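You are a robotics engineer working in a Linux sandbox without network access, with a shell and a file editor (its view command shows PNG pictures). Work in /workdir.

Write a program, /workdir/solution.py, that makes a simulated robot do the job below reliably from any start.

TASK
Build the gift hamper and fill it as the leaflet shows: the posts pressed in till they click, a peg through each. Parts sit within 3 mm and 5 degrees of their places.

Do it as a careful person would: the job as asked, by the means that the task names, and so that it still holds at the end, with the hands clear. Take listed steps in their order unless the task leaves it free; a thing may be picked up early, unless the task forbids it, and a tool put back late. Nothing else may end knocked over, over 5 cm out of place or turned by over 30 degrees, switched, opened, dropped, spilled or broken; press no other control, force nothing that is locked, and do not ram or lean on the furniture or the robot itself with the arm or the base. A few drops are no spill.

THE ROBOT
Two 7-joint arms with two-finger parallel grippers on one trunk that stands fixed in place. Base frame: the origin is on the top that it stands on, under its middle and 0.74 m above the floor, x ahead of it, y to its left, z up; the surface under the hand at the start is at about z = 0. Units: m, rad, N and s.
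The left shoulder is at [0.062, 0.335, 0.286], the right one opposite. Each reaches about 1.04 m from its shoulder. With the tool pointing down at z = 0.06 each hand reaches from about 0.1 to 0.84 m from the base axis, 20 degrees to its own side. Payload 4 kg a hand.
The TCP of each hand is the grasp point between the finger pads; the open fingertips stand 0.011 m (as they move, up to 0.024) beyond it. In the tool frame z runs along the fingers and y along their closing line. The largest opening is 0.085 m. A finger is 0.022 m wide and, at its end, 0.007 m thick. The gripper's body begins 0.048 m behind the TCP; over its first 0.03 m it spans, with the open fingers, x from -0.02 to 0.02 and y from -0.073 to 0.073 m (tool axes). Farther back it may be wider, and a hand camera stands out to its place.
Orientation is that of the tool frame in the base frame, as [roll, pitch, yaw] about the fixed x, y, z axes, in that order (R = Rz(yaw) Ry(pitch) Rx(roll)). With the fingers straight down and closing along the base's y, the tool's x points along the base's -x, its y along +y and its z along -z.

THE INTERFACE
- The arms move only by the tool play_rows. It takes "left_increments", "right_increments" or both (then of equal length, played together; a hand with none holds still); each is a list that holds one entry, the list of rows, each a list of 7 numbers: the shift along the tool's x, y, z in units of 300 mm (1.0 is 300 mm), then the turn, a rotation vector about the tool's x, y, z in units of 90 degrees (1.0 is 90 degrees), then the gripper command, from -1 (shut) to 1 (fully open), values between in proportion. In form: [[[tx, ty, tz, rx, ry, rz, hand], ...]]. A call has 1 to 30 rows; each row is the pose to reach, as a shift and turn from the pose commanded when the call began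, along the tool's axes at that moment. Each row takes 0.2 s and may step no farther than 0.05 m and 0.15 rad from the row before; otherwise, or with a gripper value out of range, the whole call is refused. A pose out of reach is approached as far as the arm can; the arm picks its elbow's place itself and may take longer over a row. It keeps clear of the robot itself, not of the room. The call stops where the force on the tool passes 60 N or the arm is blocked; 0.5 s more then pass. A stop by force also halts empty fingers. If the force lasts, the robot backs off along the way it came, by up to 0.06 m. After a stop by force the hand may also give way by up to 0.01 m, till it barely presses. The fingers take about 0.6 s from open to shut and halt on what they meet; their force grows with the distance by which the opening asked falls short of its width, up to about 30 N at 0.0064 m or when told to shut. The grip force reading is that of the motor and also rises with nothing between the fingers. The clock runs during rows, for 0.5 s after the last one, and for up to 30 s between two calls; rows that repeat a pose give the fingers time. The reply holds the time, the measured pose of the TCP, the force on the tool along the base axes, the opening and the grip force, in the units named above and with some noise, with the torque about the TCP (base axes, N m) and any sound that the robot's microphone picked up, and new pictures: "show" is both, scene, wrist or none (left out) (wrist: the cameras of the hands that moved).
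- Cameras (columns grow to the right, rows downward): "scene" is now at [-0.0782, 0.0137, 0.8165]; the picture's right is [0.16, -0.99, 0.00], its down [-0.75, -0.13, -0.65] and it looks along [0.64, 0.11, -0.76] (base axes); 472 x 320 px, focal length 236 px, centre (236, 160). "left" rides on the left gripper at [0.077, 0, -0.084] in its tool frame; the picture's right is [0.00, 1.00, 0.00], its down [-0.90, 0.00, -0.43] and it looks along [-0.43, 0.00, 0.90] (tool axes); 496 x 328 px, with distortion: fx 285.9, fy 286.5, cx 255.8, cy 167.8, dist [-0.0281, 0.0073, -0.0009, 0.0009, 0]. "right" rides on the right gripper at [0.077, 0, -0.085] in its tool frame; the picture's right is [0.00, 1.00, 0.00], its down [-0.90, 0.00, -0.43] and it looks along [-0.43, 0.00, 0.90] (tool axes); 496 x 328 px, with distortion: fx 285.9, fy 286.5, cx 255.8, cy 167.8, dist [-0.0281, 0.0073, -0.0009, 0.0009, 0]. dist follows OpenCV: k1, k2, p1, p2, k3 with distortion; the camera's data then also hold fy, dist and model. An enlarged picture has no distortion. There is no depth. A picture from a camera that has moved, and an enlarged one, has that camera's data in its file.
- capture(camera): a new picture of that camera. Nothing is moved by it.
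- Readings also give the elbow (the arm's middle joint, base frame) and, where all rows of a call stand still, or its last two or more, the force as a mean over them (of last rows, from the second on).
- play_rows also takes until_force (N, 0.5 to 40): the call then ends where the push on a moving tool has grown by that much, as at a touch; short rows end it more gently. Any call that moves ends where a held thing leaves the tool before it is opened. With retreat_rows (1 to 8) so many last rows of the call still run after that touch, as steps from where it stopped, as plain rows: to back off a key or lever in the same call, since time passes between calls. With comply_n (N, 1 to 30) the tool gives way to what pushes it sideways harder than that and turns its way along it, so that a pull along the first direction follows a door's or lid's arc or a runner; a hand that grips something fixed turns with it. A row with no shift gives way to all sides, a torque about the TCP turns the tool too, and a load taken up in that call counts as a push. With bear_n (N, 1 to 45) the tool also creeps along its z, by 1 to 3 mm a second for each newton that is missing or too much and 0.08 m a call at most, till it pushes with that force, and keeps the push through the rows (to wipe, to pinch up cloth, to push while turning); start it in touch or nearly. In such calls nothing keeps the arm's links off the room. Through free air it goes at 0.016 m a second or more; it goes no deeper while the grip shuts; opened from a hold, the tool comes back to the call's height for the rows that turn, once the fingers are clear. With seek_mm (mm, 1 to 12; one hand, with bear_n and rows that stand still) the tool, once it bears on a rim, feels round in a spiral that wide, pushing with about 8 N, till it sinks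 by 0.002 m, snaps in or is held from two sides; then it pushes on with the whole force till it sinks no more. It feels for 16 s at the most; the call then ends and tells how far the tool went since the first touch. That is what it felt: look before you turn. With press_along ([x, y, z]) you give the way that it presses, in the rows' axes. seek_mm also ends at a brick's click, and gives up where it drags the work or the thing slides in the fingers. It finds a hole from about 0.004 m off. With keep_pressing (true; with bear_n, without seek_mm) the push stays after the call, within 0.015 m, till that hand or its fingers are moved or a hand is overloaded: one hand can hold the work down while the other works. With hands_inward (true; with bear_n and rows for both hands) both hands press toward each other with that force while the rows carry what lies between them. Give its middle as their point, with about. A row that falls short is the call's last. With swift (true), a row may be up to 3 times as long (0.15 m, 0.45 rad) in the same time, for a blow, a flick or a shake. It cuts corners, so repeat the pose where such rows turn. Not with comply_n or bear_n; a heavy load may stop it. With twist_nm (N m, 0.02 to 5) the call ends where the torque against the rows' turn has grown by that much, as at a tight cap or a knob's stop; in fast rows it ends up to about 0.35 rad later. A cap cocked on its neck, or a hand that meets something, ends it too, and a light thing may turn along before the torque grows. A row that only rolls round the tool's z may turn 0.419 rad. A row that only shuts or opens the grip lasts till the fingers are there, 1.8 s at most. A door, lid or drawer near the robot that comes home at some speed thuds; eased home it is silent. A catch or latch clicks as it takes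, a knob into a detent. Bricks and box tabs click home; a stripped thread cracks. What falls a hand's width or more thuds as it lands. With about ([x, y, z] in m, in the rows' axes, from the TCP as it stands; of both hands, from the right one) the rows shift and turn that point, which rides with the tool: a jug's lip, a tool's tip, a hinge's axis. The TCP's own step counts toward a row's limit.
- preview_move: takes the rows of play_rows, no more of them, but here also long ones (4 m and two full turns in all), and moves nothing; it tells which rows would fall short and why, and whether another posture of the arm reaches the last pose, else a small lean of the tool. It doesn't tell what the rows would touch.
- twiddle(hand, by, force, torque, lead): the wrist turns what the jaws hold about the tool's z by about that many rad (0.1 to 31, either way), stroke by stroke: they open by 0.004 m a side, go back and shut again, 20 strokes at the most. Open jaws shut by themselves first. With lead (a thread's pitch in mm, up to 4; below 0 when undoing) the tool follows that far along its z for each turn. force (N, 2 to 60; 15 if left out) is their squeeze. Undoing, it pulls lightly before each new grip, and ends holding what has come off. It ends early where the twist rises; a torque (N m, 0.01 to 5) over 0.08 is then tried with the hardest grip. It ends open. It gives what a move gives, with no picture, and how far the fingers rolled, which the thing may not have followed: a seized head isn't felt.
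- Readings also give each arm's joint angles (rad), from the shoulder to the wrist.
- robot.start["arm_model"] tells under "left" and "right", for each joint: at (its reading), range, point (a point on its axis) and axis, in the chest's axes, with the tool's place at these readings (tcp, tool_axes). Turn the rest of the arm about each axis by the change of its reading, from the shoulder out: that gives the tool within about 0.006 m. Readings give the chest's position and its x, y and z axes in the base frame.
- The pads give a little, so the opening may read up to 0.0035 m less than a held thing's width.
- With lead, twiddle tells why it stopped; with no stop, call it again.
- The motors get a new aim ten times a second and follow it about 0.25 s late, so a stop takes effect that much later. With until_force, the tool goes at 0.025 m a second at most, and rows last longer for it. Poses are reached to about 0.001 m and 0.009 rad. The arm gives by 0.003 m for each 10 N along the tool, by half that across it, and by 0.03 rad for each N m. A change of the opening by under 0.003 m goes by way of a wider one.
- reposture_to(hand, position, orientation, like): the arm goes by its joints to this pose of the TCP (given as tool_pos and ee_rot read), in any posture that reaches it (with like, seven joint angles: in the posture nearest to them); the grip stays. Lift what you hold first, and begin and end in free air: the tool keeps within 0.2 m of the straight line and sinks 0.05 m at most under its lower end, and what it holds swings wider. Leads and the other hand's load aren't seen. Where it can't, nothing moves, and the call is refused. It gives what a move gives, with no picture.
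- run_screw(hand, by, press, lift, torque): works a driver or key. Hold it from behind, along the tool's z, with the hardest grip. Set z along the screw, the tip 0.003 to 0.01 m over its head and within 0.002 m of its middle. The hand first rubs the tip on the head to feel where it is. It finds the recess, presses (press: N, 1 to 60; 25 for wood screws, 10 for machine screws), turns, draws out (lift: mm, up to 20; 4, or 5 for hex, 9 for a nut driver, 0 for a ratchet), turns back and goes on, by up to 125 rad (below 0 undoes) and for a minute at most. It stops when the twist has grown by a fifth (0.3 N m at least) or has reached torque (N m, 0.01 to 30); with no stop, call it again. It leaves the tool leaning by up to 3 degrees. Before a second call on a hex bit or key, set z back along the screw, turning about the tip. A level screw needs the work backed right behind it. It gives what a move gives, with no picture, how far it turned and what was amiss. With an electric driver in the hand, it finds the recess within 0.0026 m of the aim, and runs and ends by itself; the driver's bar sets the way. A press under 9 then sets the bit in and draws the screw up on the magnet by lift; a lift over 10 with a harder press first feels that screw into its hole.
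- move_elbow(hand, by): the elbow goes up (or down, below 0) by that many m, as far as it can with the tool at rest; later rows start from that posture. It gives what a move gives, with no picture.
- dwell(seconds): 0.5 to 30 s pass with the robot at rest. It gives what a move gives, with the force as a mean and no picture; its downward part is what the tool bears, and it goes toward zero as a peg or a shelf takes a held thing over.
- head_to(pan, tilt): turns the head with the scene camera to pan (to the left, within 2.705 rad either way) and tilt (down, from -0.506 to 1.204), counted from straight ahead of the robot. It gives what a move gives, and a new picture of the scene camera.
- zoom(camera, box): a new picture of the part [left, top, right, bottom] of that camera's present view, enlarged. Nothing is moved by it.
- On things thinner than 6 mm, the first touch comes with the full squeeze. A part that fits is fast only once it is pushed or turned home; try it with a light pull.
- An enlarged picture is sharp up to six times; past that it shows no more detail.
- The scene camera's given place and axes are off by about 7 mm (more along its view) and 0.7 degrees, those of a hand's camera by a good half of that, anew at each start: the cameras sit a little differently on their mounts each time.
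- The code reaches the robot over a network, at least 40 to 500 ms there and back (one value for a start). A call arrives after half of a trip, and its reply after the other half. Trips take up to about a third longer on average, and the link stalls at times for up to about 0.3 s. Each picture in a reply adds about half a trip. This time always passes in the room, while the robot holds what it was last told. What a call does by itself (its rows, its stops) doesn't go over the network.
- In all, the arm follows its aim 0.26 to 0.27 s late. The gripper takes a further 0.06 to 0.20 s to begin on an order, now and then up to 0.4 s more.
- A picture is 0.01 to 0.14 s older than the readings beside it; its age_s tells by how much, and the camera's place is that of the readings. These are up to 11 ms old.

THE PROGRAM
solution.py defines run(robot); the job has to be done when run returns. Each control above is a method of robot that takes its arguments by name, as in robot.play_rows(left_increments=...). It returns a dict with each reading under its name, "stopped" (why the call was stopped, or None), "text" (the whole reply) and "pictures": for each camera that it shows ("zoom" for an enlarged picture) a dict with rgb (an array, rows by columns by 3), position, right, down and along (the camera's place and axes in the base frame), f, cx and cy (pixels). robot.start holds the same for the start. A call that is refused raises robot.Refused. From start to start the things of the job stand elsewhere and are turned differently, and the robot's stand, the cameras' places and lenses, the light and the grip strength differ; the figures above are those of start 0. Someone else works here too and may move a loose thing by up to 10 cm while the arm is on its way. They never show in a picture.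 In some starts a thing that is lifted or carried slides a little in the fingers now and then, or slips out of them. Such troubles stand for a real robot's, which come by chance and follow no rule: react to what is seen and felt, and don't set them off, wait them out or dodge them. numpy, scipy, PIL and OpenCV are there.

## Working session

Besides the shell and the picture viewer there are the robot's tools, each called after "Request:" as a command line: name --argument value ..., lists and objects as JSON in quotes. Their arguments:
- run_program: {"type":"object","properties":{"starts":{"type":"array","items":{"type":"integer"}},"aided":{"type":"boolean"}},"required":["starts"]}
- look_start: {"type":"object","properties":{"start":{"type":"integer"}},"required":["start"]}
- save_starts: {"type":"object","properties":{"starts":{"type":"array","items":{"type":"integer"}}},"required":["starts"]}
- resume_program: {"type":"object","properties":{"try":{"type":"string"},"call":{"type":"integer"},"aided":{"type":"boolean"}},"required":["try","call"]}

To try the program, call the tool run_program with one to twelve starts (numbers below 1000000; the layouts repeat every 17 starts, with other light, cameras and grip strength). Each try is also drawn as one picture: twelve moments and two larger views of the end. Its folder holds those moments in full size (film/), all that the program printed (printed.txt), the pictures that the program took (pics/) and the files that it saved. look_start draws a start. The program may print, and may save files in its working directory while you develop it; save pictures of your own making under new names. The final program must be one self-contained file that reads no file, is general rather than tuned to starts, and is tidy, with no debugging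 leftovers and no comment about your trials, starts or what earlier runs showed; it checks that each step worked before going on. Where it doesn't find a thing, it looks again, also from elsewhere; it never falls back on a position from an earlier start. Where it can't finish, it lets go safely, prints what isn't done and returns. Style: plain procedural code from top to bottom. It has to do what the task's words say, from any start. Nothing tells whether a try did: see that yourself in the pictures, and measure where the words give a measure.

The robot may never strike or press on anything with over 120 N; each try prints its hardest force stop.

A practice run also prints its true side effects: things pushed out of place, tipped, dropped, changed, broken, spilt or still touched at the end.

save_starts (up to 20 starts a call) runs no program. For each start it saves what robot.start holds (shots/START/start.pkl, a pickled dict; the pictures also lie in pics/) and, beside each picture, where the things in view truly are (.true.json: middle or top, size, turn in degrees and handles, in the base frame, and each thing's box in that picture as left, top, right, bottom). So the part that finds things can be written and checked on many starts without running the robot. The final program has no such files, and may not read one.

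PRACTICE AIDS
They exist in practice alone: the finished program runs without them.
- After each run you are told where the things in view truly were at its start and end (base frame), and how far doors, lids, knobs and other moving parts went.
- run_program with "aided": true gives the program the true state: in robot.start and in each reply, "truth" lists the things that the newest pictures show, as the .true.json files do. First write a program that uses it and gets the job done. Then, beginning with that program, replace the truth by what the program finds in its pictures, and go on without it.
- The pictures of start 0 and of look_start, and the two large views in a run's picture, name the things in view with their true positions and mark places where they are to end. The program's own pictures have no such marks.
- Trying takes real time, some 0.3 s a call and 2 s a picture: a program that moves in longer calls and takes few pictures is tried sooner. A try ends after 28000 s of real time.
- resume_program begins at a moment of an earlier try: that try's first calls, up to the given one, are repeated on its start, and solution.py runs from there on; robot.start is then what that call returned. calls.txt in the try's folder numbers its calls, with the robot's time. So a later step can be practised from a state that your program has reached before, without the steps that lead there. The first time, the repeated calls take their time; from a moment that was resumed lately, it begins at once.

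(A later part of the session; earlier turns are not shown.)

Request:
run_program --starts '[0]' --aided true

```text
start 0: the program ran to its end; ended at 8 s after 6 calls; force stops 0; side effects: none; picture: runs/003_start0/film.png
truly, at the start (base frame, m): hamper plinth middle [0.512, 0.126, 0.008], turned 100.0 degrees; deep hamper tray middle [0.491, 0.374, 0.03], turned 106.0 degrees; shallow hamper tray middle [0.484, -0.096, 0.021], turned 86.0 degrees; long notched divider middle [0.654, 0.087, 0.02], turned 95.0 degrees; short notched divider middle [0.68, 0.089, 0.02], turned 95.0 degrees; plain divider middle [0.732, 0.094, 0.018], turned 95.0 degrees; plain divider middle [0.706, 0.092, 0.018], turned 95.0 degrees; small dark honey jar middle [0.663, 0.355, 0.021], turned 152.0 degrees; small dark honey jar middle [0.78, 0.431, 0.021], turned 68.0 degrees; small pale honey jar middle [0.675, 0.224, 0.021], turned -88.0 degrees; small pale honey jar middle [0.76, 0.31, 0.021], turned -124.0 degrees; red tea bar middle [0.706, 0.559, 0.012], turned -177.0 degrees; green tea bar middle [0.432, 0.561, 0.012], turned -17.0 degrees; blue tea bar middle [0.642, 0.46, 0.012], turned 3.0 degrees; hamper lid middle [0.549, -0.313, 0.014], turned -167.0 degrees; bamboo peg middle [0.699, -0.253, 0.005], turned -108.0 degrees
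truly, at the end (base frame, m): hamper plinth middle [0.512, 0.126, 0.008], turned 100.0 degrees; deep hamper tray middle [0.491, 0.374, 0.03], turned 106.0 degrees; shallow hamper tray middle [0.484, -0.096, 0.021], turned 86.0 degrees; long notched divider middle [0.654, 0.087, 0.02], turned 95.0 degrees; short notched divider middle [0.68, 0.089, 0.02], turned 95.0 degrees; plain divider middle [0.732, 0.094, 0.018], turned 95.0 degrees; plain divider middle [0.706, 0.092, 0.018], turned 95.0 degrees; small dark honey jar middle [0.663, 0.355, 0.021], turned 152.0 degrees; small dark honey jar middle [0.78, 0.431, 0.021], turned 68.0 degrees; small pale honey jar middle [0.675, 0.224, 0.021], turned -88.0 degrees; small pale honey jar middle [0.76, 0.31, 0.021], turned -124.0 degrees; red tea bar middle [0.706, 0.559, 0.012], turned -177.0 degrees; green tea bar middle [0.432, 0.561, 0.012], turned -17.0 degrees; blue tea bar middle [0.642, 0.46, 0.012], turned 3.0 degrees; hamper lid middle [0.549, -0.313, 0.014], turned -167.0 degrees; bamboo peg middle [0.699, -0.253, 0.005], turned -108.0 degrees
01, 0.01]
right_opening: 0.0853
right_grasp_force: 0.1
right_joint angles: [-0.098, 1.141, -1.944, 1.183, 1.278, 2.051, 3.06]
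right_elbow: [0.4363, -0.3803, 0.4659]
right hand out of reach, approached as far as the arm can: row 10 (row 10: joint 6, 7 at its end (1 is at the shoulder); short by 0.006 m and 0.052 rad)
right joints allow a turn about the tool's z of: [6.283, 0.0]
chest position: [0.0001, 0.0, 0.2857]
chest axes: [[1.0, 0.0, 0.0], [0.0, 1.0, 0.0], [0.0, 0.0, 1.0]]
head pan, tilt: [0.166, 0.862]
time: 5.2
left_tool_pos: [0.4787, 0.4323, 0.2767]
left_ee_rot: [3.141, 0.0, -3.141]
left_force: [-0.1, 0.9, 0.4]
left_ft_torque: [-0.01, -0.01, 0.0]
left_opening: 0.0853
left_grasp_force: 0.0
left_joint angles: [0.386, 0.405, 0.913, 1.593, -0.328, 1.306, -2.567]
left_elbow: [0.2222, 0.2737, 0.673]
right_tool_pos: [0.5241, -0.1182, 0.3078]
right_ee_rot: [-3.138, 0.002, -1.976]
right_force: [0.6, 0.3, 0.2]
right_ft_torque: [-0.03, -0.01, -0.01]
right_opening: 0.0853
right_grasp_force: 0.0
right_joint angles: [-0.096, 1.14, -1.943, 1.185, 1.274, 2.051, 3.065]
right_elbow: [0.4387, -0.3788, 0.4687]
right hand out of reach, approached as far as the arm can: row 1 (row 1: joint 6, 7 at its end (1 is at the shoulder); short by 0.002 m and 0.122 rad)
right joints allow a turn about the tool's z of: [6.283, 0.0]
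chest position: [0.0001, 0.0, 0.2857]
chest axes: [[1.0, 0.0, 0.0], [0.0, 1.0, 0.0], [0.0, 0.0, 1.0]]
head pan, tilt: [0.166, 0.862]
time: 6.6
left_tool_pos: [0.4787, 0.4323, 0.2767]
left_ee_rot: [3.141, 0.0, -3.141]
left_force: [0.1, 0.5, -0.9]
left_ft_torque: [-0.02, 0.0, 0.01]
left_opening: 0.0853
left_grasp_force: 0.1
left_joint angles: [0.386, 0.405, 0.913, 1.593, -0.328, 1.306, -2.567]
left_elbow: [0.2222, 0.2737, 0.673]
right_tool_pos: [0.5236, -0.1184, 0.3066]
right_ee_rot: [-3.141, 0.009, -1.976]
right_force: [0.2, 0.6, -0.2]
right_ft_torque: [0.0, -0.03, -0.01]
right_opening: 0.0853
right_grasp_force: 0.0
right_joint angles: [-0.103, 1.145, -1.946, 1.196, 1.271, 2.042, 3.061]
right_elbow: [0.4385, -0.3846, 0.4653]
right hand out of reach, approached as far as the arm can: row 1 (row 1: joint 6, 7 at its end (1 is at the shoulder); short by 0.005 m and 0.122 rad)
right joints allow a turn about the tool's z of: [6.283, 0.0]
chest position: [0.0001, 0.0, 0.2857]
chest axes: [[1.0, 0.0, 0.0], [0.0, 1.0, 0.0], [0.0, 0.0, 1.0]]
head pan, tilt: [0.166, 0.862]
1.94 times; it has an f, cx and cy of its own
1.94 times; it has an f, cx and cy of its own
```

```bash
cd /workdir; ls runs/003_start0 runs/003_start0/*; head -30 runs/003_start0/printed.txt; cat runs/003_start0/calls.txt
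```

```text
runs/003_start0/calls.txt
runs/003_start0/film.png
runs/003_start0/printed.txt
runs/003_start0/solution.py

runs/003_start0:
calls.txt
film
film.png
pics
printed.txt
solution.py

runs/003_start0/film:
00_0s.png
01_0s.png
02_4s.png
03_4s.png
04_4s.png
05_5s.png
06_5s.png
07_7s.png
08_7s.png
09_7s.png
10_8s.png
11_8s.png

runs/003_start0/pics:
000_left.json
000_left.png
000_right.json
000_right.png
000_scene.json
000_scene.png
001_zoom.json
001_zoom.png
002_right.json
002_right.png
002_scene.json
002_scene.png
003_right.json
003_right.png
003_scene.json
003_scene.png
004_right.json
004_right.png
004_scene.json
004_scene.png
005_zoom.json
005_zoom.png
006_zoom.json
006_zoom.png
['Refused', '__class__', '__delattr__', '__dict__', '__dir__', '__doc__', '__eq__', '__firstlineno__', '__format__', '__ge__', '__getattr__', '__getattribute__', '__getstate__', '__gt__', '__hash__', '__init__', '__init_subclass__', '__le__', '__lt__', '__module__', '__ne__', '__new__', '__reduce__', '__reduce_ex__', '__repr__', '__setattr__', '__sizeof__', '__static_attributes__', '__str__', '__subclasshook__', '__weakref__', '_answer', '_n', 'start']
2.62 times; it has an f, cx and cy of its own
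time: 3.8
left_tool_pos: [0.4787, 0.4323, 0.2767]
left_ee_rot: [3.141, 0.0, -3.141]
left_force: [-0.2, -0.2, 0.3]
left_ft_torque: [0.0, -0.02, 0.01]
left_opening: 0.0853
left_grasp_force: 0.0
left_joint angles: [0.386, 0.405, 0.913, 1.593, -0.328, 1.306, -2.567]
left_elbow: [0.2222, 0.2737, 0.673]
right_tool_pos: [0.5256, -0.1193, 0.308]
right_ee_rot: [-3.138, 0.003, -1.985]
right_force: [-0.3, -0.4, -0.5]
right_ft_torque: [-0.02, -0.01, 0.01]
right_opening: 0.0853
right_grasp_force: 0.1
right_joint angles: [-0.098, 1.141, -1.944, 1.183, 1.278, 2.051, 3.06]
right_elbow: [0.4363, -0.3803, 0.4659]
right hand out of reach, approached as far as the arm can: row 10 (row 10: joint 6, 7 at its end (1 is at the shoulder); short by 0.006 m and 0.052 rad)
right joints allow a turn about the tool's z of: [6.283, 0.0]
chest position: [0.0001, 0.0, 0.2857]
chest axes: [[1.0, 0.0, 0.0], [0.0, 1.0, 0.0], [0.0, 0.0, 1.0]]
head pan, tilt: [0.166, 0.862]
time: 5.2
left_tool_pos: [0.4787, 0.4323, 0.2767]
left_ee_rot: [3.141, 0.0, -3.141]
left_force: [-0.1, 0.9, 0.4]
left_ft_torque: [-0.01, -0.01, 0.0]
left_opening: 0.0853
1 0.2 s zoom
2 3.8 s play_rows
3 5.2 s play_rows
4 6.6 s play_rows
5 7.2 s zoom
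6 7.7 s zoom
```

View /workdir/runs/003_start0/film.png

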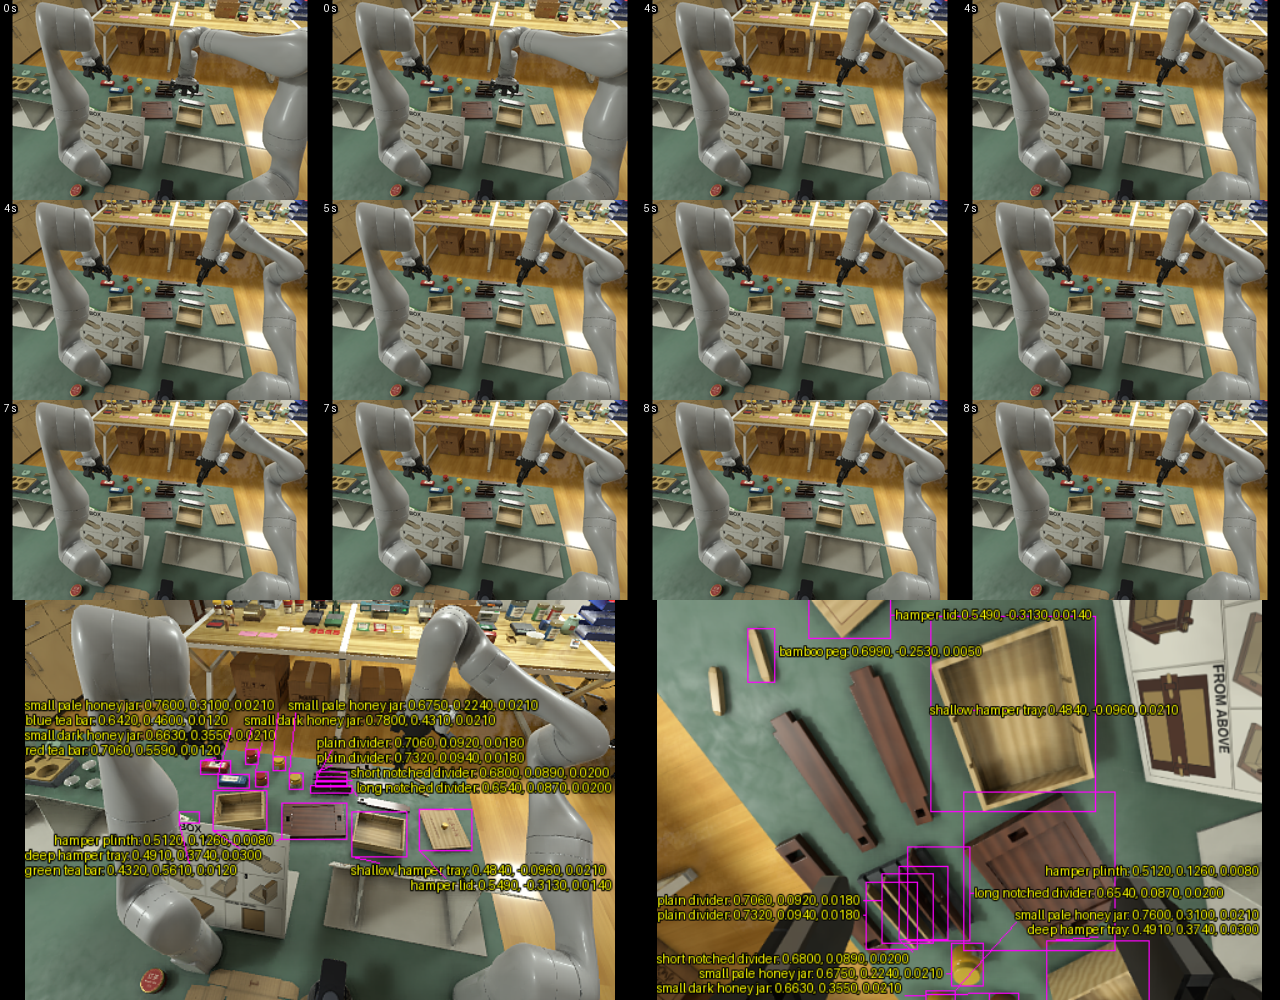

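```bash
cd /workdir; mkdir -p dev; cat > dev/base.py <<'E'
import numpy as np
from scipy.spatial.transform import Rotation as Rot
def Rm(e): return Rot.from_euler('xyz',e).as_matrix()
def Rz(a): return Rot.from_euler('z',a).as_matrix()
def Ry(a): return Rot.from_euler('y',a).as_matrix()
def Rx(a): return Rot.from_euler('x',a).as_matrix()
def down(yaw,pitch=0):
    return Rz(yaw)@Ry(pitch)@np.diag([-1.,1,-1])
S={}
def rod(a,t):
    K=np.array([[0,-a[2],a[1]],[a[2],0,-a[0]],[-a[1],a[0],0]])
    return np.eye(3)+np.sin(t)*K+(1-np.cos(t))*K@K
def setup(start):
    S['r']=start
    for h in ('left','right'):
        m=start['arm_model'][h]
        ax=np.array(m['axis']);ax/=np.linalg.norm(ax,axis=1)[:,None]
        S[h]=dict(at=np.array(m['at']),pt=np.array(m['point'])+start['chest position'],ax=ax,tcp=np.array(m['tcp'])+start['chest position'],R=Rot.from_matrix(np.array(m['tool_axes']).T).as_matrix(),rng=np.array(m['range']))
def fk(h,q):
    m=S[h];R=np.eye(3);t=np.zeros(3);P=[];A=[]
    for i in range(7):
        P.append(R@m['pt'][i]+t);A.append(R@m['ax'][i])
        Ri=rod(m['ax'][i],q[i]-m['at'][i])
        t=t+R@(m['pt'][i]-Ri@m['pt'][i]);R=R@Ri
    return R@m['tcp']+t,R@m['R'],np.array(P),np.array(A)
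def ik(h,p,R,q0,it=60):
    q=np.array(q0,float);rng=S[h]['rng']
    for k in range(it):
        pp,RR,P,A=fk(h,q)
        e=np.r_[p-pp,0.3*Rot.from_matrix(R@RR.T).as_rotvec()]
        if np.linalg.norm(e)<2e-4: return q
        J=np.vstack([np.cross(A,pp-P).T,0.3*A.T])
        dq=J.T@np.linalg.solve(J@J.T+1e-4*np.eye(6),e)
        q=np.clip(q+dq*min(1,0.4/np.abs(dq).max()),rng[:,0]+0.05,rng[:,1]-0.05)
    return None
def postures(h,p,R,n=40):
    g=np.random.default_rng(0);out=[]
    for i in range(n):
        q=ik(h,np.array(p),R,np.array([g.uniform(-1.2,1.2),g.uniform(.3,1.2),g.uniform(-1.2,1.2),g.uniform(.8,2),g.uniform(-1.5,1.5),g.uniform(0.3,1.7),g.uniform(-3,3)]))
        if q is not None: out.append(q)
    return out
def best(h,p,R):
    qs=postures(h,p,R);rng=S[h]['rng']
    def c(q):
        m=np.minimum(q-rng[:,0],rng[:,1]-q).min()
        return fk(h,q)[2][3][2]+min(m,0.4)
    return max(qs,key=c) if qs else None
def repost(robot,h,p,R):
    q=best(h,p,R);print('like',q)
    S['r']=robot.reposture_to(hand=h,position=list(map(float,p)),orientation=list(Rot.from_matrix(R).as_euler('xyz')),like=list(map(float,q)))
    brief(h)
def brief(h):
    r=S['r']
    print(r['time'],h,r[h+'_tool_pos'],r[h+'_ee_rot'],'F',r[h+'_force'],'T',r[h+'_ft_torque'],'open',r[h+'_opening'],r[h+'_grasp_force'],'q',r[h+'_joint angles'],r['stopped'],[l for l in r['text'].split('\n') if not l.startswith(('left_','right_','chest','head','time'))])
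def move(robot,h,p,R,g=1,show=None,**kw):
    st=S['r']
    p0=np.array(st[h+'_tool_pos']);R0=Rm(st[h+'_ee_rot'])
    d=R0.T@(np.array(p)-p0); w=Rot.from_matrix(R0.T@R).as_rotvec()
    n=int(max(np.linalg.norm(d)/0.04,np.linalg.norm(w)/0.13))+1
    rows=[list(d*k/n/0.3)+list(w*k/n/(np.pi/2))+[g] for k in range(1,n+1)]
    kw[h+'_increments']=[rows]
    if show: kw['show']=show
    S['r']=robot.play_rows(**kw)
    brief(h)
    return S['r']
E
cat > dev/e1.py <<'E'
def run(robot):
    setup(robot.start)
    repost(robot,'right',[0.45,-0.15,0.25],down(np.pi,-0.4))
    r=robot.capture(camera='right')
    r=robot.capture(camera='scene')
    for y in (0,164):
      for x in (0,248):
        r=robot.zoom(camera='right',box=[x,y,x+248,y+164])
E
cat dev/base.py dev/e1.py > solution.py
python3 -c "
import pickle,numpy as np
exec(open('solution.py').read())
setup(pickle.load(open('shots/0/start.pkl','rb')))
print(fk('right',[-0.098, 1.141, -1.944, 1.183, 1.278, 2.051, 3.06])[:2])
for a in (-0.4,0,0.4):
  print(down(np.pi,a)[:,2],best('right',[0.45,-0.15,0.25],down(np.pi,a)))
"
```

```text
(array([ 0.52576298, -0.1192642 ,  0.30828307]), array([[-4.02002328e-01, -9.15620829e-01,  5.71194089e-03],
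       [-9.15633039e-01,  4.02013873e-01,  9.91256595e-04],
       [-3.20389467e-03, -4.83155434e-03, -9.99983195e-01]]))
[-3.89418342e-01  4.76899926e-17 -9.21060994e-01] [ 0.29329312  0.61479459 -0.07799055  1.26483222 -0.09497085  1.63851312
 -0.35393174]
[ 0.  0. -1.] [ 0.46952741  0.33829362  0.05516591  1.63481987 -0.01992019  1.16920687
 -0.40964196]
[ 3.89418342e-01 -4.76899926e-17 -9.21060994e-01] [ 0.71305207  0.13512372  0.14510836  1.99807027  0.30511209  0.69234598
 -0.7769412 ]
```

Request:
run_program --starts '[0]' --aided true

```text
start 0: the program ran to its end; ended at 12 s after 7 calls; force stops 0; side effects: none; picture: runs/004_start0/film.png
truly, at the start (base frame, m): hamper plinth middle [0.512, 0.126, 0.008], turned 100.0 degrees; deep hamper tray middle [0.491, 0.374, 0.03], turned 106.0 degrees; shallow hamper tray middle [0.484, -0.096, 0.021], turned 86.0 degrees; long notched divider middle [0.654, 0.087, 0.02], turned 95.0 degrees; short notched divider middle [0.68, 0.089, 0.02], turned 95.0 degrees; plain divider middle [0.732, 0.094, 0.018], turned 95.0 degrees; plain divider middle [0.706, 0.092, 0.018], turned 95.0 degrees; small dark honey jar middle [0.663, 0.355, 0.021], turned 152.0 degrees; small dark honey jar middle [0.78, 0.431, 0.021], turned 68.0 degrees; small pale honey jar middle [0.675, 0.224, 0.021], turned -88.0 degrees; small pale honey jar middle [0.76, 0.31, 0.021], turned -124.0 degrees; red tea bar middle [0.706, 0.559, 0.012], turned -177.0 degrees; green tea bar middle [0.432, 0.561, 0.012], turned -17.0 degrees; blue tea bar middle [0.642, 0.46, 0.012], turned 3.0 degrees; hamper lid middle [0.549, -0.313, 0.014], turned -167.0 degrees; bamboo peg middle [0.699, -0.253, 0.005], turned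 -108.0 degrees
truly, at the end (base frame, m): hamper plinth middle [0.512, 0.126, 0.008], turned 100.0 degrees; deep hamper tray middle [0.491, 0.374, 0.03], turned 106.0 degrees; shallow hamper tray middle [0.484, -0.096, 0.021], turned 86.0 degrees; long notched divider middle [0.654, 0.087, 0.02], turned 95.0 degrees; short notched divider middle [0.68, 0.089, 0.02], turned 95.0 degrees; plain divider middle [0.732, 0.094, 0.018], turned 95.0 degrees; plain divider middle [0.706, 0.092, 0.018], turned 95.0 degrees; small dark honey jar middle [0.663, 0.355, 0.021], turned 152.0 degrees; small dark honey jar middle [0.78, 0.431, 0.021], turned 68.0 degrees; small pale honey jar middle [0.675, 0.224, 0.021], turned -88.0 degrees; small pale honey jar middle [0.76, 0.31, 0.021], turned -124.0 degrees; red tea bar middle [0.706, 0.559, 0.012], turned -177.0 degrees; green tea bar middle [0.432, 0.561, 0.012], turned -17.0 degrees; blue tea bar middle [0.642, 0.46, 0.012], turned 3.0 degrees; hamper lid middle [0.549, -0.313, 0.014], turned -167.0 degrees; hamper handle rail middle [0.796, 0.048, 0.007], turned 94.0 degrees
like [ 0.29329312  0.61479459 -0.07799055  1.26483222 -0.09497085  1.63851312
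 -0.35393174]
9.1 right [0.4508, -0.1506, 0.2501] [-3.138, 0.399, 0.003] F [-0.3, -0.4, -0.4] T [-0.02, -0.01, 0.01] open 0.0853 0.1 q [0.302, 0.614, -0.058, 1.264, -0.105, 1.641, -0.34] None []
```

```bash
cd /workdir; ls runs/004_start0/pics; python3 -c "
from PIL import Image
import glob
fs=sorted(glob.glob('runs/004_start0/pics/*zoom.png'))
ims=[Image.open(f) for f in fs];w,h=ims[0].size;print(w,h)
W=Image.new('RGB',(w*2,h*2))
for i,m in enumerate(ims): W.paste(m,(w*(i%2),h*(i//2)))
W.rotate(180).resize((w*3,h*3),Image.LANCZOS).save('pics/leaf.png')
"
```

```text
000_left.json
000_left.png
000_right.json
000_right.png
000_scene.json
000_scene.png
003_right.json
003_right.png
004_scene.json
004_scene.png
005_zoom.json
005_zoom.png
006_zoom.json
006_zoom.png
007_zoom.json
007_zoom.png
008_zoom.json
008_zoom.png
496 324
```

View /workdir/pics/leaf.png

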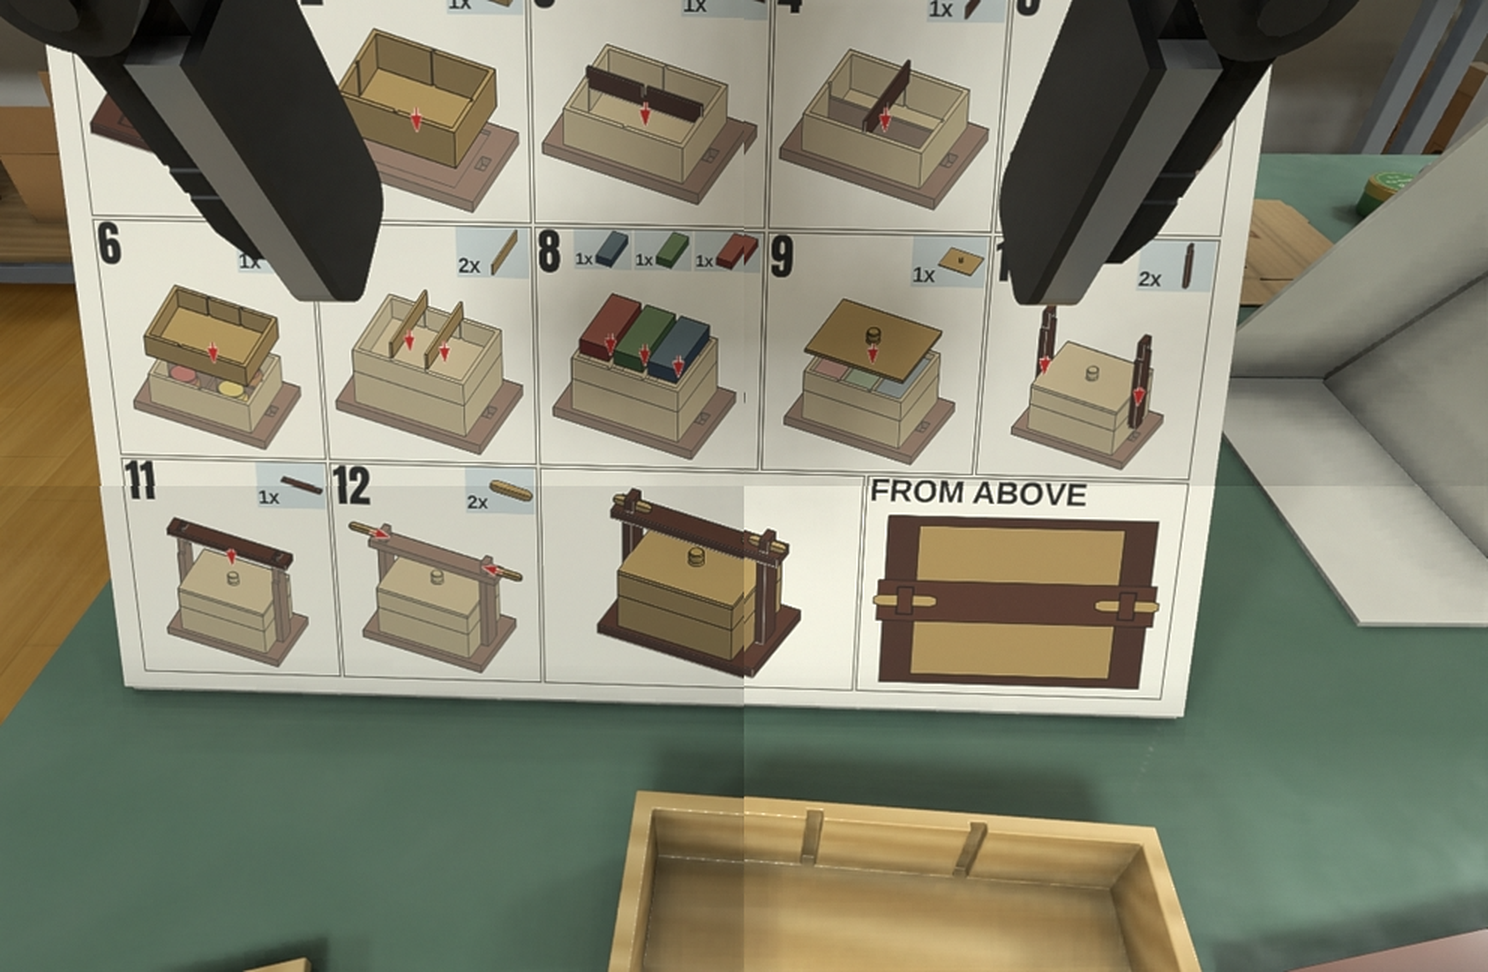

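```bash
cd /workdir; cat > dev/e1.py <<'E'
def run(robot):
    setup(robot.start)
    repost(robot,'right',[0.47,-0.17,0.27],down(np.pi,-0.75))
    r=robot.capture(camera='right')
    for y in (30,130):
      for x in (80,190,300):
        r=robot.zoom(camera='right',box=[x,y,x+150,y+100])
E
cat dev/base.py dev/e1.py > solution.py
```

```text
(no output)
```

Request:
run_program --starts '[0,1,2,20]'

```text
start 0: the program crashed; ended at 0 s after 0 calls; force stops 0; side effects: none; picture: runs/005_start0/film.png
truly, at the start (base frame, m): hamper plinth middle [0.512, 0.126, 0.008], turned 100.0 degrees; deep hamper tray middle [0.491, 0.374, 0.03], turned 106.0 degrees; shallow hamper tray middle [0.484, -0.096, 0.021], turned 86.0 degrees; long notched divider middle [0.654, 0.087, 0.02], turned 95.0 degrees; short notched divider middle [0.68, 0.089, 0.02], turned 95.0 degrees; plain divider middle [0.732, 0.094, 0.018], turned 95.0 degrees; plain divider middle [0.706, 0.092, 0.018], turned 95.0 degrees; small dark honey jar middle [0.663, 0.355, 0.021], turned 152.0 degrees; small dark honey jar middle [0.78, 0.431, 0.021], turned 68.0 degrees; small pale honey jar middle [0.675, 0.224, 0.021], turned -88.0 degrees; small pale honey jar middle [0.76, 0.31, 0.021], turned -124.0 degrees; red tea bar middle [0.706, 0.559, 0.012], turned -177.0 degrees; green tea bar middle [0.432, 0.561, 0.012], turned -17.0 degrees; blue tea bar middle [0.642, 0.46, 0.012], turned 3.0 degrees; hamper lid middle [0.549, -0.313, 0.014], turned -167.0 degrees; bamboo peg middle [0.699, -0.253, 0.005], turned -108.0 degrees
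truly, at the end (base frame, m): hamper plinth middle [0.512, 0.126, 0.008], turned 100.0 degrees; deep hamper tray middle [0.491, 0.374, 0.03], turned 106.0 degrees; shallow hamper tray middle [0.484, -0.096, 0.021], turned 86.0 degrees; long notched divider middle [0.654, 0.087, 0.02], turned 95.0 degrees; short notched divider middle [0.68, 0.089, 0.02], turned 95.0 degrees; plain divider middle [0.732, 0.094, 0.018], turned 95.0 degrees; plain divider middle [0.706, 0.092, 0.018], turned 95.0 degrees; small dark honey jar middle [0.663, 0.355, 0.021], turned 152.0 degrees; small dark honey jar middle [0.78, 0.431, 0.021], turned 68.0 degrees; small pale honey jar middle [0.675, 0.224, 0.021], turned -88.0 degrees; small pale honey jar middle [0.76, 0.31, 0.021], turned -124.0 degrees; red tea bar middle [0.706, 0.559, 0.012], turned -177.0 degrees; green tea bar middle [0.432, 0.561, 0.012], turned -17.0 degrees; blue tea bar middle [0.642, 0.46, 0.012], turned 3.0 degrees; hamper lid middle [0.549, -0.313, 0.014], turned -167.0 degrees; bamboo peg middle [0.699, -0.253, 0.005], turned -108.0 degrees
like None
Traceback (most recent call last):
  File "solution.py", line 68, in run
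    repost(robot,'right',[0.47,-0.17,0.27],down(np.pi,-0.75))
    ~~~~~~^^^^^^^^^^^^^^^^^^^^^^^^^^^^^^^^^^^^^^^^^^^^^^^^^^^
  File "solution.py", line 50, in repost
    S['r']=robot.reposture_to(hand=h,position=list(map(float,p)),orientation=list(Rot.from_matrix(R).as_euler('xyz')),like=list(map(float,q)))
                                                                                                                                ~~~^^^^^^^^^
TypeError: 'NoneType' object is not iterable

start 1: the program crashed; ended at 0 s after 0 calls; force stops 0; side effects: none; picture: runs/005_start1/film.png
truly, at the start (base frame, m): hamper plinth middle [0.516, 0.107, 0.008], turned 91.0 degrees; deep hamper tray middle [0.461, 0.346, 0.03], turned -21.0 degrees; shallow hamper tray middle [0.509, -0.113, 0.021], turned 85.0 degrees; long notched divider middle [0.656, 0.122, 0.02], turned 86.0 degrees; short notched divider middle [0.682, 0.12, 0.02], turned 86.0 degrees; plain divider middle [0.734, 0.116, 0.018], turned 86.0 degrees; plain divider middle [0.708, 0.118, 0.018], turned 86.0 degrees; small dark honey jar middle [0.751, 0.279, 0.021], turned 145.0 degrees; small dark honey jar middle [0.435, 0.589, 0.021], turned -38.0 degrees; small pale honey jar middle [0.623, 0.436, 0.021], turned -36.0 degrees; small pale honey jar middle [0.722, 0.382, 0.021], turned 61.0 degrees; red tea bar middle [0.733, 0.537, 0.012], turned 50.0 degrees; green tea bar middle [0.455, 0.473, 0.012], turned 92.0 degrees; blue tea bar middle [0.587, 0.622, 0.012], turned -50.0 degrees; hamper lid middle [0.513, -0.309, 0.014], turned -109.0 degrees; bamboo peg middle [0.729, -0.249, 0.005], turned 38.0 degrees
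truly, at the end (base frame, m): hamper plinth middle [0.516, 0.107, 0.008], turned 91.0 degrees; deep hamper tray middle [0.461, 0.346, 0.03], turned -21.0 degrees; shallow hamper tray middle [0.509, -0.113, 0.021], turned 85.0 degrees; long notched divider middle [0.656, 0.122, 0.02], turned 86.0 degrees; short notched divider middle [0.682, 0.12, 0.02], turned 86.0 degrees; plain divider middle [0.734, 0.116, 0.018], turned 86.0 degrees; plain divider middle [0.708, 0.118, 0.018], turned 86.0 degrees; small dark honey jar middle [0.751, 0.279, 0.021], turned 145.0 degrees; small dark honey jar middle [0.435, 0.589, 0.021], turned -38.0 degrees; small pale honey jar middle [0.623, 0.436, 0.021], turned -36.0 degrees; small pale honey jar middle [0.722, 0.382, 0.021], turned 61.0 degrees; red tea bar middle [0.733, 0.537, 0.012], turned 50.0 degrees; green tea bar middle [0.455, 0.473, 0.012], turned 92.0 degrees; blue tea bar middle [0.587, 0.622, 0.012], turned -50.0 degrees; hamper lid middle [0.513, -0.309, 0.014], turned -109.0 degrees; bamboo peg middle [0.729, -0.249, 0.005], turned 38.0 degrees
like None
Traceback (most recent call last):
  File "solution.py", line 68, in run
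    repost(robot,'right',[0.47,-0.17,0.27],down(np.pi,-0.75))
    ~~~~~~^^^^^^^^^^^^^^^^^^^^^^^^^^^^^^^^^^^^^^^^^^^^^^^^^^^
  File "solution.py", line 50, in repost
    S['r']=robot.reposture_to(hand=h,position=list(map(float,p)),orientation=list(Rot.from_matrix(R).as_euler('xyz')),like=list(map(float,q)))
                                                                                                                                ~~~^^^^^^^^^
TypeError: 'NoneType' object is not iterable

start 2: the program crashed; ended at 0 s after 0 calls; force stops 0; side effects: none; picture: runs/005_start2/film.png
truly, at the start (base frame, m): hamper plinth middle [0.566, 0.114, 0.008], turned 88.0 degrees; deep hamper tray middle [0.439, 0.335, 0.03], turned -84.0 degrees; shallow hamper tray middle [0.494, -0.097, 0.021], turned 85.0 degrees; long notched divider middle [0.686, 0.151, 0.02], turned 93.0 degrees; short notched divider middle [0.712, 0.152, 0.02], turned 93.0 degrees; plain divider middle [0.764, 0.155, 0.018], turned 93.0 degrees; plain divider middle [0.738, 0.153, 0.018], turned 93.0 degrees; small dark honey jar middle [0.69, 0.293, 0.021], turned -66.0 degrees; small dark honey jar middle [0.447, 0.072, 0.021], turned -175.0 degrees; small pale honey jar middle [0.778, 0.292, 0.021], turned 24.0 degrees; small pale honey jar middle [0.589, 0.389, 0.021], turned -179.0 degrees; red tea bar middle [0.754, 0.473, 0.012], turned -153.0 degrees; green tea bar middle [0.502, 0.506, 0.012], turned 85.0 degrees; blue tea bar middle [0.62, 0.491, 0.012], turned 162.0 degrees; hamper lid middle [0.588, -0.304, 0.014], turned -73.0 degrees; bamboo peg middle [0.715, -0.363, 0.005], turned 98.0 degrees
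truly, at the end (base frame, m): hamper plinth middle [0.566, 0.114, 0.008], turned 88.0 degrees; deep hamper tray middle [0.439, 0.335, 0.03], turned -84.0 degrees; shallow hamper tray middle [0.494, -0.097, 0.021], turned 85.0 degrees; long notched divider middle [0.686, 0.151, 0.02], turned 93.0 degrees; short notched divider middle [0.712, 0.152, 0.02], turned 93.0 degrees; plain divider middle [0.764, 0.155, 0.018], turned 93.0 degrees; plain divider middle [0.738, 0.153, 0.018], turned 93.0 degrees; small dark honey jar middle [0.69, 0.293, 0.021], turned -66.0 degrees; small dark honey jar middle [0.447, 0.072, 0.021], turned -175.0 degrees; small pale honey jar middle [0.778, 0.292, 0.021], turned 24.0 degrees; small pale honey jar middle [0.589, 0.389, 0.021], turned -179.0 degrees; red tea bar middle [0.754, 0.473, 0.012], turned -153.0 degrees; green tea bar middle [0.502, 0.506, 0.012], turned 85.0 degrees; blue tea bar middle [0.62, 0.491, 0.012], turned 162.0 degrees; hamper lid middle [0.588, -0.304, 0.014], turned -73.0 degrees; bamboo peg middle [0.715, -0.363, 0.005], turned 98.0 degrees
like None
Traceback (most recent call last):
  File "solution.py", line 68, in run
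    repost(robot,'right',[0.47,-0.17,0.27],down(np.pi,-0.75))
    ~~~~~~^^^^^^^^^^^^^^^^^^^^^^^^^^^^^^^^^^^^^^^^^^^^^^^^^^^
  File "solution.py", line 50, in repost
    S['r']=robot.reposture_to(hand=h,position=list(map(float,p)),orientation=list(Rot.from_matrix(R).as_euler('xyz')),like=list(map(float,q)))
                                                                                                                                ~~~^^^^^^^^^
TypeError: 'NoneType' object is not iterable

start 20: the program crashed; ended at 0 s after 0 calls; force stops 0; side effects: none; picture: runs/005_start20/film.png
truly, at the start (base frame, m): hamper plinth middle [0.537, 0.115, 0.008], turned 91.0 degrees; deep hamper tray middle [0.468, 0.321, 0.03], turned 15.0 degrees; shallow hamper tray middle [0.499, -0.097, 0.021], turned 80.0 degrees; long notched divider middle [0.703, 0.174, 0.02], turned 101.0 degrees; short notched divider middle [0.728, 0.179, 0.02], turned 101.0 degrees; plain divider middle [0.779, 0.188, 0.018], turned 101.0 degrees; plain divider middle [0.754, 0.183, 0.018], turned 101.0 degrees; small dark honey jar middle [0.407, 0.482, 0.021], turned -35.0 degrees; small dark honey jar middle [0.547, 0.489, 0.021], turned -150.0 degrees; small pale honey jar middle [0.611, 0.273, 0.021], turned 146.0 degrees; small pale honey jar middle [0.463, 0.569, 0.021], turned -143.0 degrees; red tea bar middle [0.725, 0.36, 0.012], turned 158.0 degrees; green tea bar middle [0.642, 0.467, 0.012], turned 7.0 degrees; blue tea bar middle [0.723, 0.513, 0.012], turned -160.0 degrees; hamper lid middle [0.493, -0.319, 0.014], turned 108.0 degrees; bamboo peg middle [0.669, -0.362, 0.005], turned 102.0 degrees
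truly, at the end (base frame, m): hamper plinth middle [0.537, 0.115, 0.008], turned 91.0 degrees; deep hamper tray middle [0.468, 0.321, 0.03], turned 15.0 degrees; shallow hamper tray middle [0.499, -0.097, 0.021], turned 80.0 degrees; long notched divider middle [0.703, 0.174, 0.02], turned 101.0 degrees; short notched divider middle [0.728, 0.179, 0.02], turned 101.0 degrees; plain divider middle [0.779, 0.188, 0.018], turned 101.0 degrees; plain divider middle [0.754, 0.183, 0.018], turned 101.0 degrees; small dark honey jar middle [0.407, 0.482, 0.021], turned -35.0 degrees; small dark honey jar middle [0.547, 0.489, 0.021], turned -150.0 degrees; small pale honey jar middle [0.611, 0.273, 0.021], turned 146.0 degrees; small pale honey jar middle [0.463, 0.569, 0.021], turned -143.0 degrees; red tea bar middle [0.725, 0.36, 0.012], turned 158.0 degrees; green tea bar middle [0.642, 0.467, 0.012], turned 7.0 degrees; blue tea bar middle [0.723, 0.513, 0.012], turned -160.0 degrees; hamper lid middle [0.493, -0.319, 0.014], turned 108.0 degrees; bamboo peg middle [0.669, -0.362, 0.005], turned 102.0 degrees
like None
Traceback (most recent call last):
  File "solution.py", line 68, in run
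    repost(robot,'right',[0.47,-0.17,0.27],down(np.pi,-0.75))
    ~~~~~~^^^^^^^^^^^^^^^^^^^^^^^^^^^^^^^^^^^^^^^^^^^^^^^^^^^
  File "solution.py", line 50, in repost
    S['r']=robot.reposture_to(hand=h,position=list(map(float,p)),orientation=list(Rot.from_matrix(R).as_euler('xyz')),like=list(map(float,q)))
                                                                                                                                ~~~^^^^^^^^^
TypeError: 'NoneType' object is not iterable
```

```bash
cd /workdir; python3 -c "
import pickle,numpy as np
exec(open('solution.py').read())
setup(pickle.load(open('shots/0/start.pkl','rb')))
for p,a in (([0.42,-0.17,0.3],-0.55),([0.42,-0.17,0.25],-0.7),([0.42,-0.17,0.3],-0.65),([0.40,-0.17,0.32],-0.5)):
  print(p,a,best('right',p,down(np.pi,a)))
"
cat > dev/e1.py <<'E'
def run(robot):
    setup(robot.start)
    repost(robot,'right',[0.42,-0.17,0.3],down(np.pi,-0.55))
    r=robot.capture(camera='right')
    for y in (70,150):
      for x in (100,200,300):
        r=robot.zoom(camera='right',box=[x,y,x+135,y+90])
E
cat dev/base.py dev/e1.py > solution.py
```

```text
[0.42, -0.17, 0.3] -0.55 [ 0.10488478  0.6347733  -0.36621376  1.17656007 -0.02086829  1.86415852
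 -0.46031693]
[0.42, -0.17, 0.25] -0.7 [ 0.10120649  0.78109111 -0.36179805  1.16163313 -0.03295105  1.87876396
 -0.44811416]
[0.42, -0.17, 0.3] -0.65 [ 0.11088241  0.70568578 -0.35628386  1.10287052 -0.04582071  1.96023184
 -0.46172305]
[0.4, -0.17, 0.32] -0.5 [ 0.10220884  0.54134759 -0.37376073  1.24685302 -0.03075445  1.83640769
 -0.47133959]
```

Request:
run_program --starts '[0,22]' --aided true

```text
start 0: the program ran to its end; ended at 13 s after 8 calls; force stops 0; side effects: none; picture: runs/006_start0/film.png
truly, at the start (base frame, m): hamper plinth middle [0.512, 0.126, 0.008], turned 100.0 degrees; deep hamper tray middle [0.491, 0.374, 0.03], turned 106.0 degrees; shallow hamper tray middle [0.484, -0.096, 0.021], turned 86.0 degrees; long notched divider middle [0.654, 0.087, 0.02], turned 95.0 degrees; short notched divider middle [0.68, 0.089, 0.02], turned 95.0 degrees; plain divider middle [0.732, 0.094, 0.018], turned 95.0 degrees; plain divider middle [0.706, 0.092, 0.018], turned 95.0 degrees; small dark honey jar middle [0.663, 0.355, 0.021], turned 152.0 degrees; small dark honey jar middle [0.78, 0.431, 0.021], turned 68.0 degrees; small pale honey jar middle [0.675, 0.224, 0.021], turned -88.0 degrees; small pale honey jar middle [0.76, 0.31, 0.021], turned -124.0 degrees; red tea bar middle [0.706, 0.559, 0.012], turned -177.0 degrees; green tea bar middle [0.432, 0.561, 0.012], turned -17.0 degrees; blue tea bar middle [0.642, 0.46, 0.012], turned 3.0 degrees; hamper lid middle [0.549, -0.313, 0.014], turned -167.0 degrees; bamboo peg middle [0.699, -0.253, 0.005], turned -108.0 degrees
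truly, at the end (base frame, m): hamper plinth middle [0.512, 0.126, 0.008], turned 100.0 degrees; deep hamper tray middle [0.491, 0.374, 0.03], turned 106.0 degrees; shallow hamper tray middle [0.484, -0.096, 0.021], turned 86.0 degrees; long notched divider middle [0.654, 0.087, 0.02], turned 95.0 degrees; short notched divider middle [0.68, 0.089, 0.02], turned 95.0 degrees; plain divider middle [0.732, 0.094, 0.018], turned 95.0 degrees; plain divider middle [0.706, 0.092, 0.018], turned 95.0 degrees; small dark honey jar middle [0.663, 0.355, 0.021], turned 152.0 degrees; small dark honey jar middle [0.78, 0.431, 0.021], turned 68.0 degrees; small pale honey jar middle [0.675, 0.224, 0.021], turned -88.0 degrees; small pale honey jar middle [0.76, 0.31, 0.021], turned -124.0 degrees; red tea bar middle [0.706, 0.559, 0.012], turned -177.0 degrees; green tea bar middle [0.432, 0.561, 0.012], turned -17.0 degrees; blue tea bar middle [0.642, 0.46, 0.012], turned 3.0 degrees; hamper lid middle [0.549, -0.313, 0.014], turned -167.0 degrees; hamper handle rail middle [0.796, 0.048, 0.007], turned 94.0 degrees
like [ 0.10488478  0.6347733  -0.36621376  1.17656007 -0.02086829  1.86415852
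 -0.46031693]
9.4 right [0.4201, -0.1697, 0.3002] [3.14, 0.546, 0.001] F [-0.3, -0.4, -0.4] T [-0.02, -0.01, 0.01] open 0.0853 0.1 q [0.122, 0.63, -0.34, 1.176, -0.028, 1.864, -0.449] None []

start 22: the program ran to its end; ended at 10 s after 8 calls; force stops 0; side effects: none; picture: runs/006_start22/film.png
truly, at the start (base frame, m): hamper plinth middle [0.516, 0.124, 0.008], turned 79.0 degrees; deep hamper tray middle [0.518, 0.34, 0.03], turned 90.0 degrees; shallow hamper tray middle [0.516, -0.094, 0.021], turned 96.0 degrees; long notched divider middle [0.715, 0.178, 0.02], turned 85.0 degrees; short notched divider middle [0.741, 0.176, 0.02], turned 85.0 degrees; plain divider middle [0.793, 0.171, 0.018], turned 85.0 degrees; plain divider middle [0.767, 0.173, 0.018], turned 85.0 degrees; small dark honey jar middle [0.766, 0.462, 0.021], turned 170.0 degrees; small dark honey jar middle [0.635, 0.295, 0.021], turned 57.0 degrees; small pale honey jar middle [0.797, 0.345, 0.021], turned -142.0 degrees; small pale honey jar middle [0.659, 0.372, 0.021], turned 100.0 degrees; red tea bar middle [0.7, 0.511, 0.012], turned 178.0 degrees; green tea bar middle [0.44, 0.501, 0.012], turned -179.0 degrees; blue tea bar middle [0.574, 0.529, 0.012], turned -23.0 degrees; hamper lid middle [0.528, -0.29, 0.014], turned -89.0 degrees; bamboo peg middle [0.782, -0.273, 0.005], turned 114.0 degrees
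truly, at the end (base frame, m): hamper plinth middle [0.516, 0.124, 0.008], turned 79.0 degrees; deep hamper tray middle [0.518, 0.34, 0.03], turned 90.0 degrees; shallow hamper tray middle [0.516, -0.094, 0.021], turned 96.0 degrees; long notched divider middle [0.715, 0.178, 0.02], turned 85.0 degrees; short notched divider middle [0.741, 0.176, 0.02], turned 85.0 degrees; plain divider middle [0.793, 0.171, 0.018], turned 85.0 degrees; plain divider middle [0.767, 0.173, 0.018], turned 85.0 degrees; small dark honey jar middle [0.766, 0.462, 0.021], turned 170.0 degrees; small dark honey jar middle [0.635, 0.295, 0.021], turned 57.0 degrees; small pale honey jar middle [0.797, 0.345, 0.021], turned -142.0 degrees; small pale honey jar middle [0.659, 0.372, 0.021], turned 100.0 degrees; red tea bar middle [0.7, 0.511, 0.012], turned 178.0 degrees; green tea bar middle [0.44, 0.501, 0.012], turned -179.0 degrees; blue tea bar middle [0.574, 0.529, 0.012], turned -23.0 degrees; hamper lid middle [0.528, -0.29, 0.014], turned -89.0 degrees; hamper handle rail middle [0.775, -0.059, 0.007], turned 85.0 degrees
like [ 0.10501552  0.63528617 -0.36628723  1.17626613 -0.02077754  1.86367944
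 -0.46042558]
9.2 right [0.4202, -0.1696, 0.3003] [3.14, 0.546, 0.0] F [-0.2, -0.5, -0.8] T [0.03, 0.01, 0.01] open 0.085 0.1 q [0.119, 0.63, -0.346, 1.176, -0.028, 1.862, -0.452] None []
```

```bash
cd /workdir; cat > mont.py <<'E'
import sys,glob
from PIL import Image
def mont(fs,out,cols,scale=1,rot=0):
    ims=[Image.open(f).convert('RGB') for f in fs]
    w=max(m.size[0] for m in ims);h=max(m.size[1] for m in ims)
    rows=(len(ims)+cols-1)//cols
    W=Image.new('RGB',(w*cols,h*rows))
    for i,m in enumerate(ims): W.paste(m,(w*(i%cols),h*(i//cols)))
    if rot: W=W.rotate(rot)
    if scale!=1: W=W.resize((int(W.size[0]*scale),int(W.size[1]*scale)),Image.LANCZOS)
    W.save(out)
if __name__=='__main__':
    mont(sys.argv[5:],sys.argv[1],int(sys.argv[2]),float(sys.argv[3]),int(sys.argv[4]))
E
python3 mont.py pics/leaf.png 3 1 180 runs/006_start0/pics/*zoom.png;python3 mont.py pics/leaf2.png 3 1 180 runs/006_start22/pics/*zoom.png
```

```text
(no output)
```

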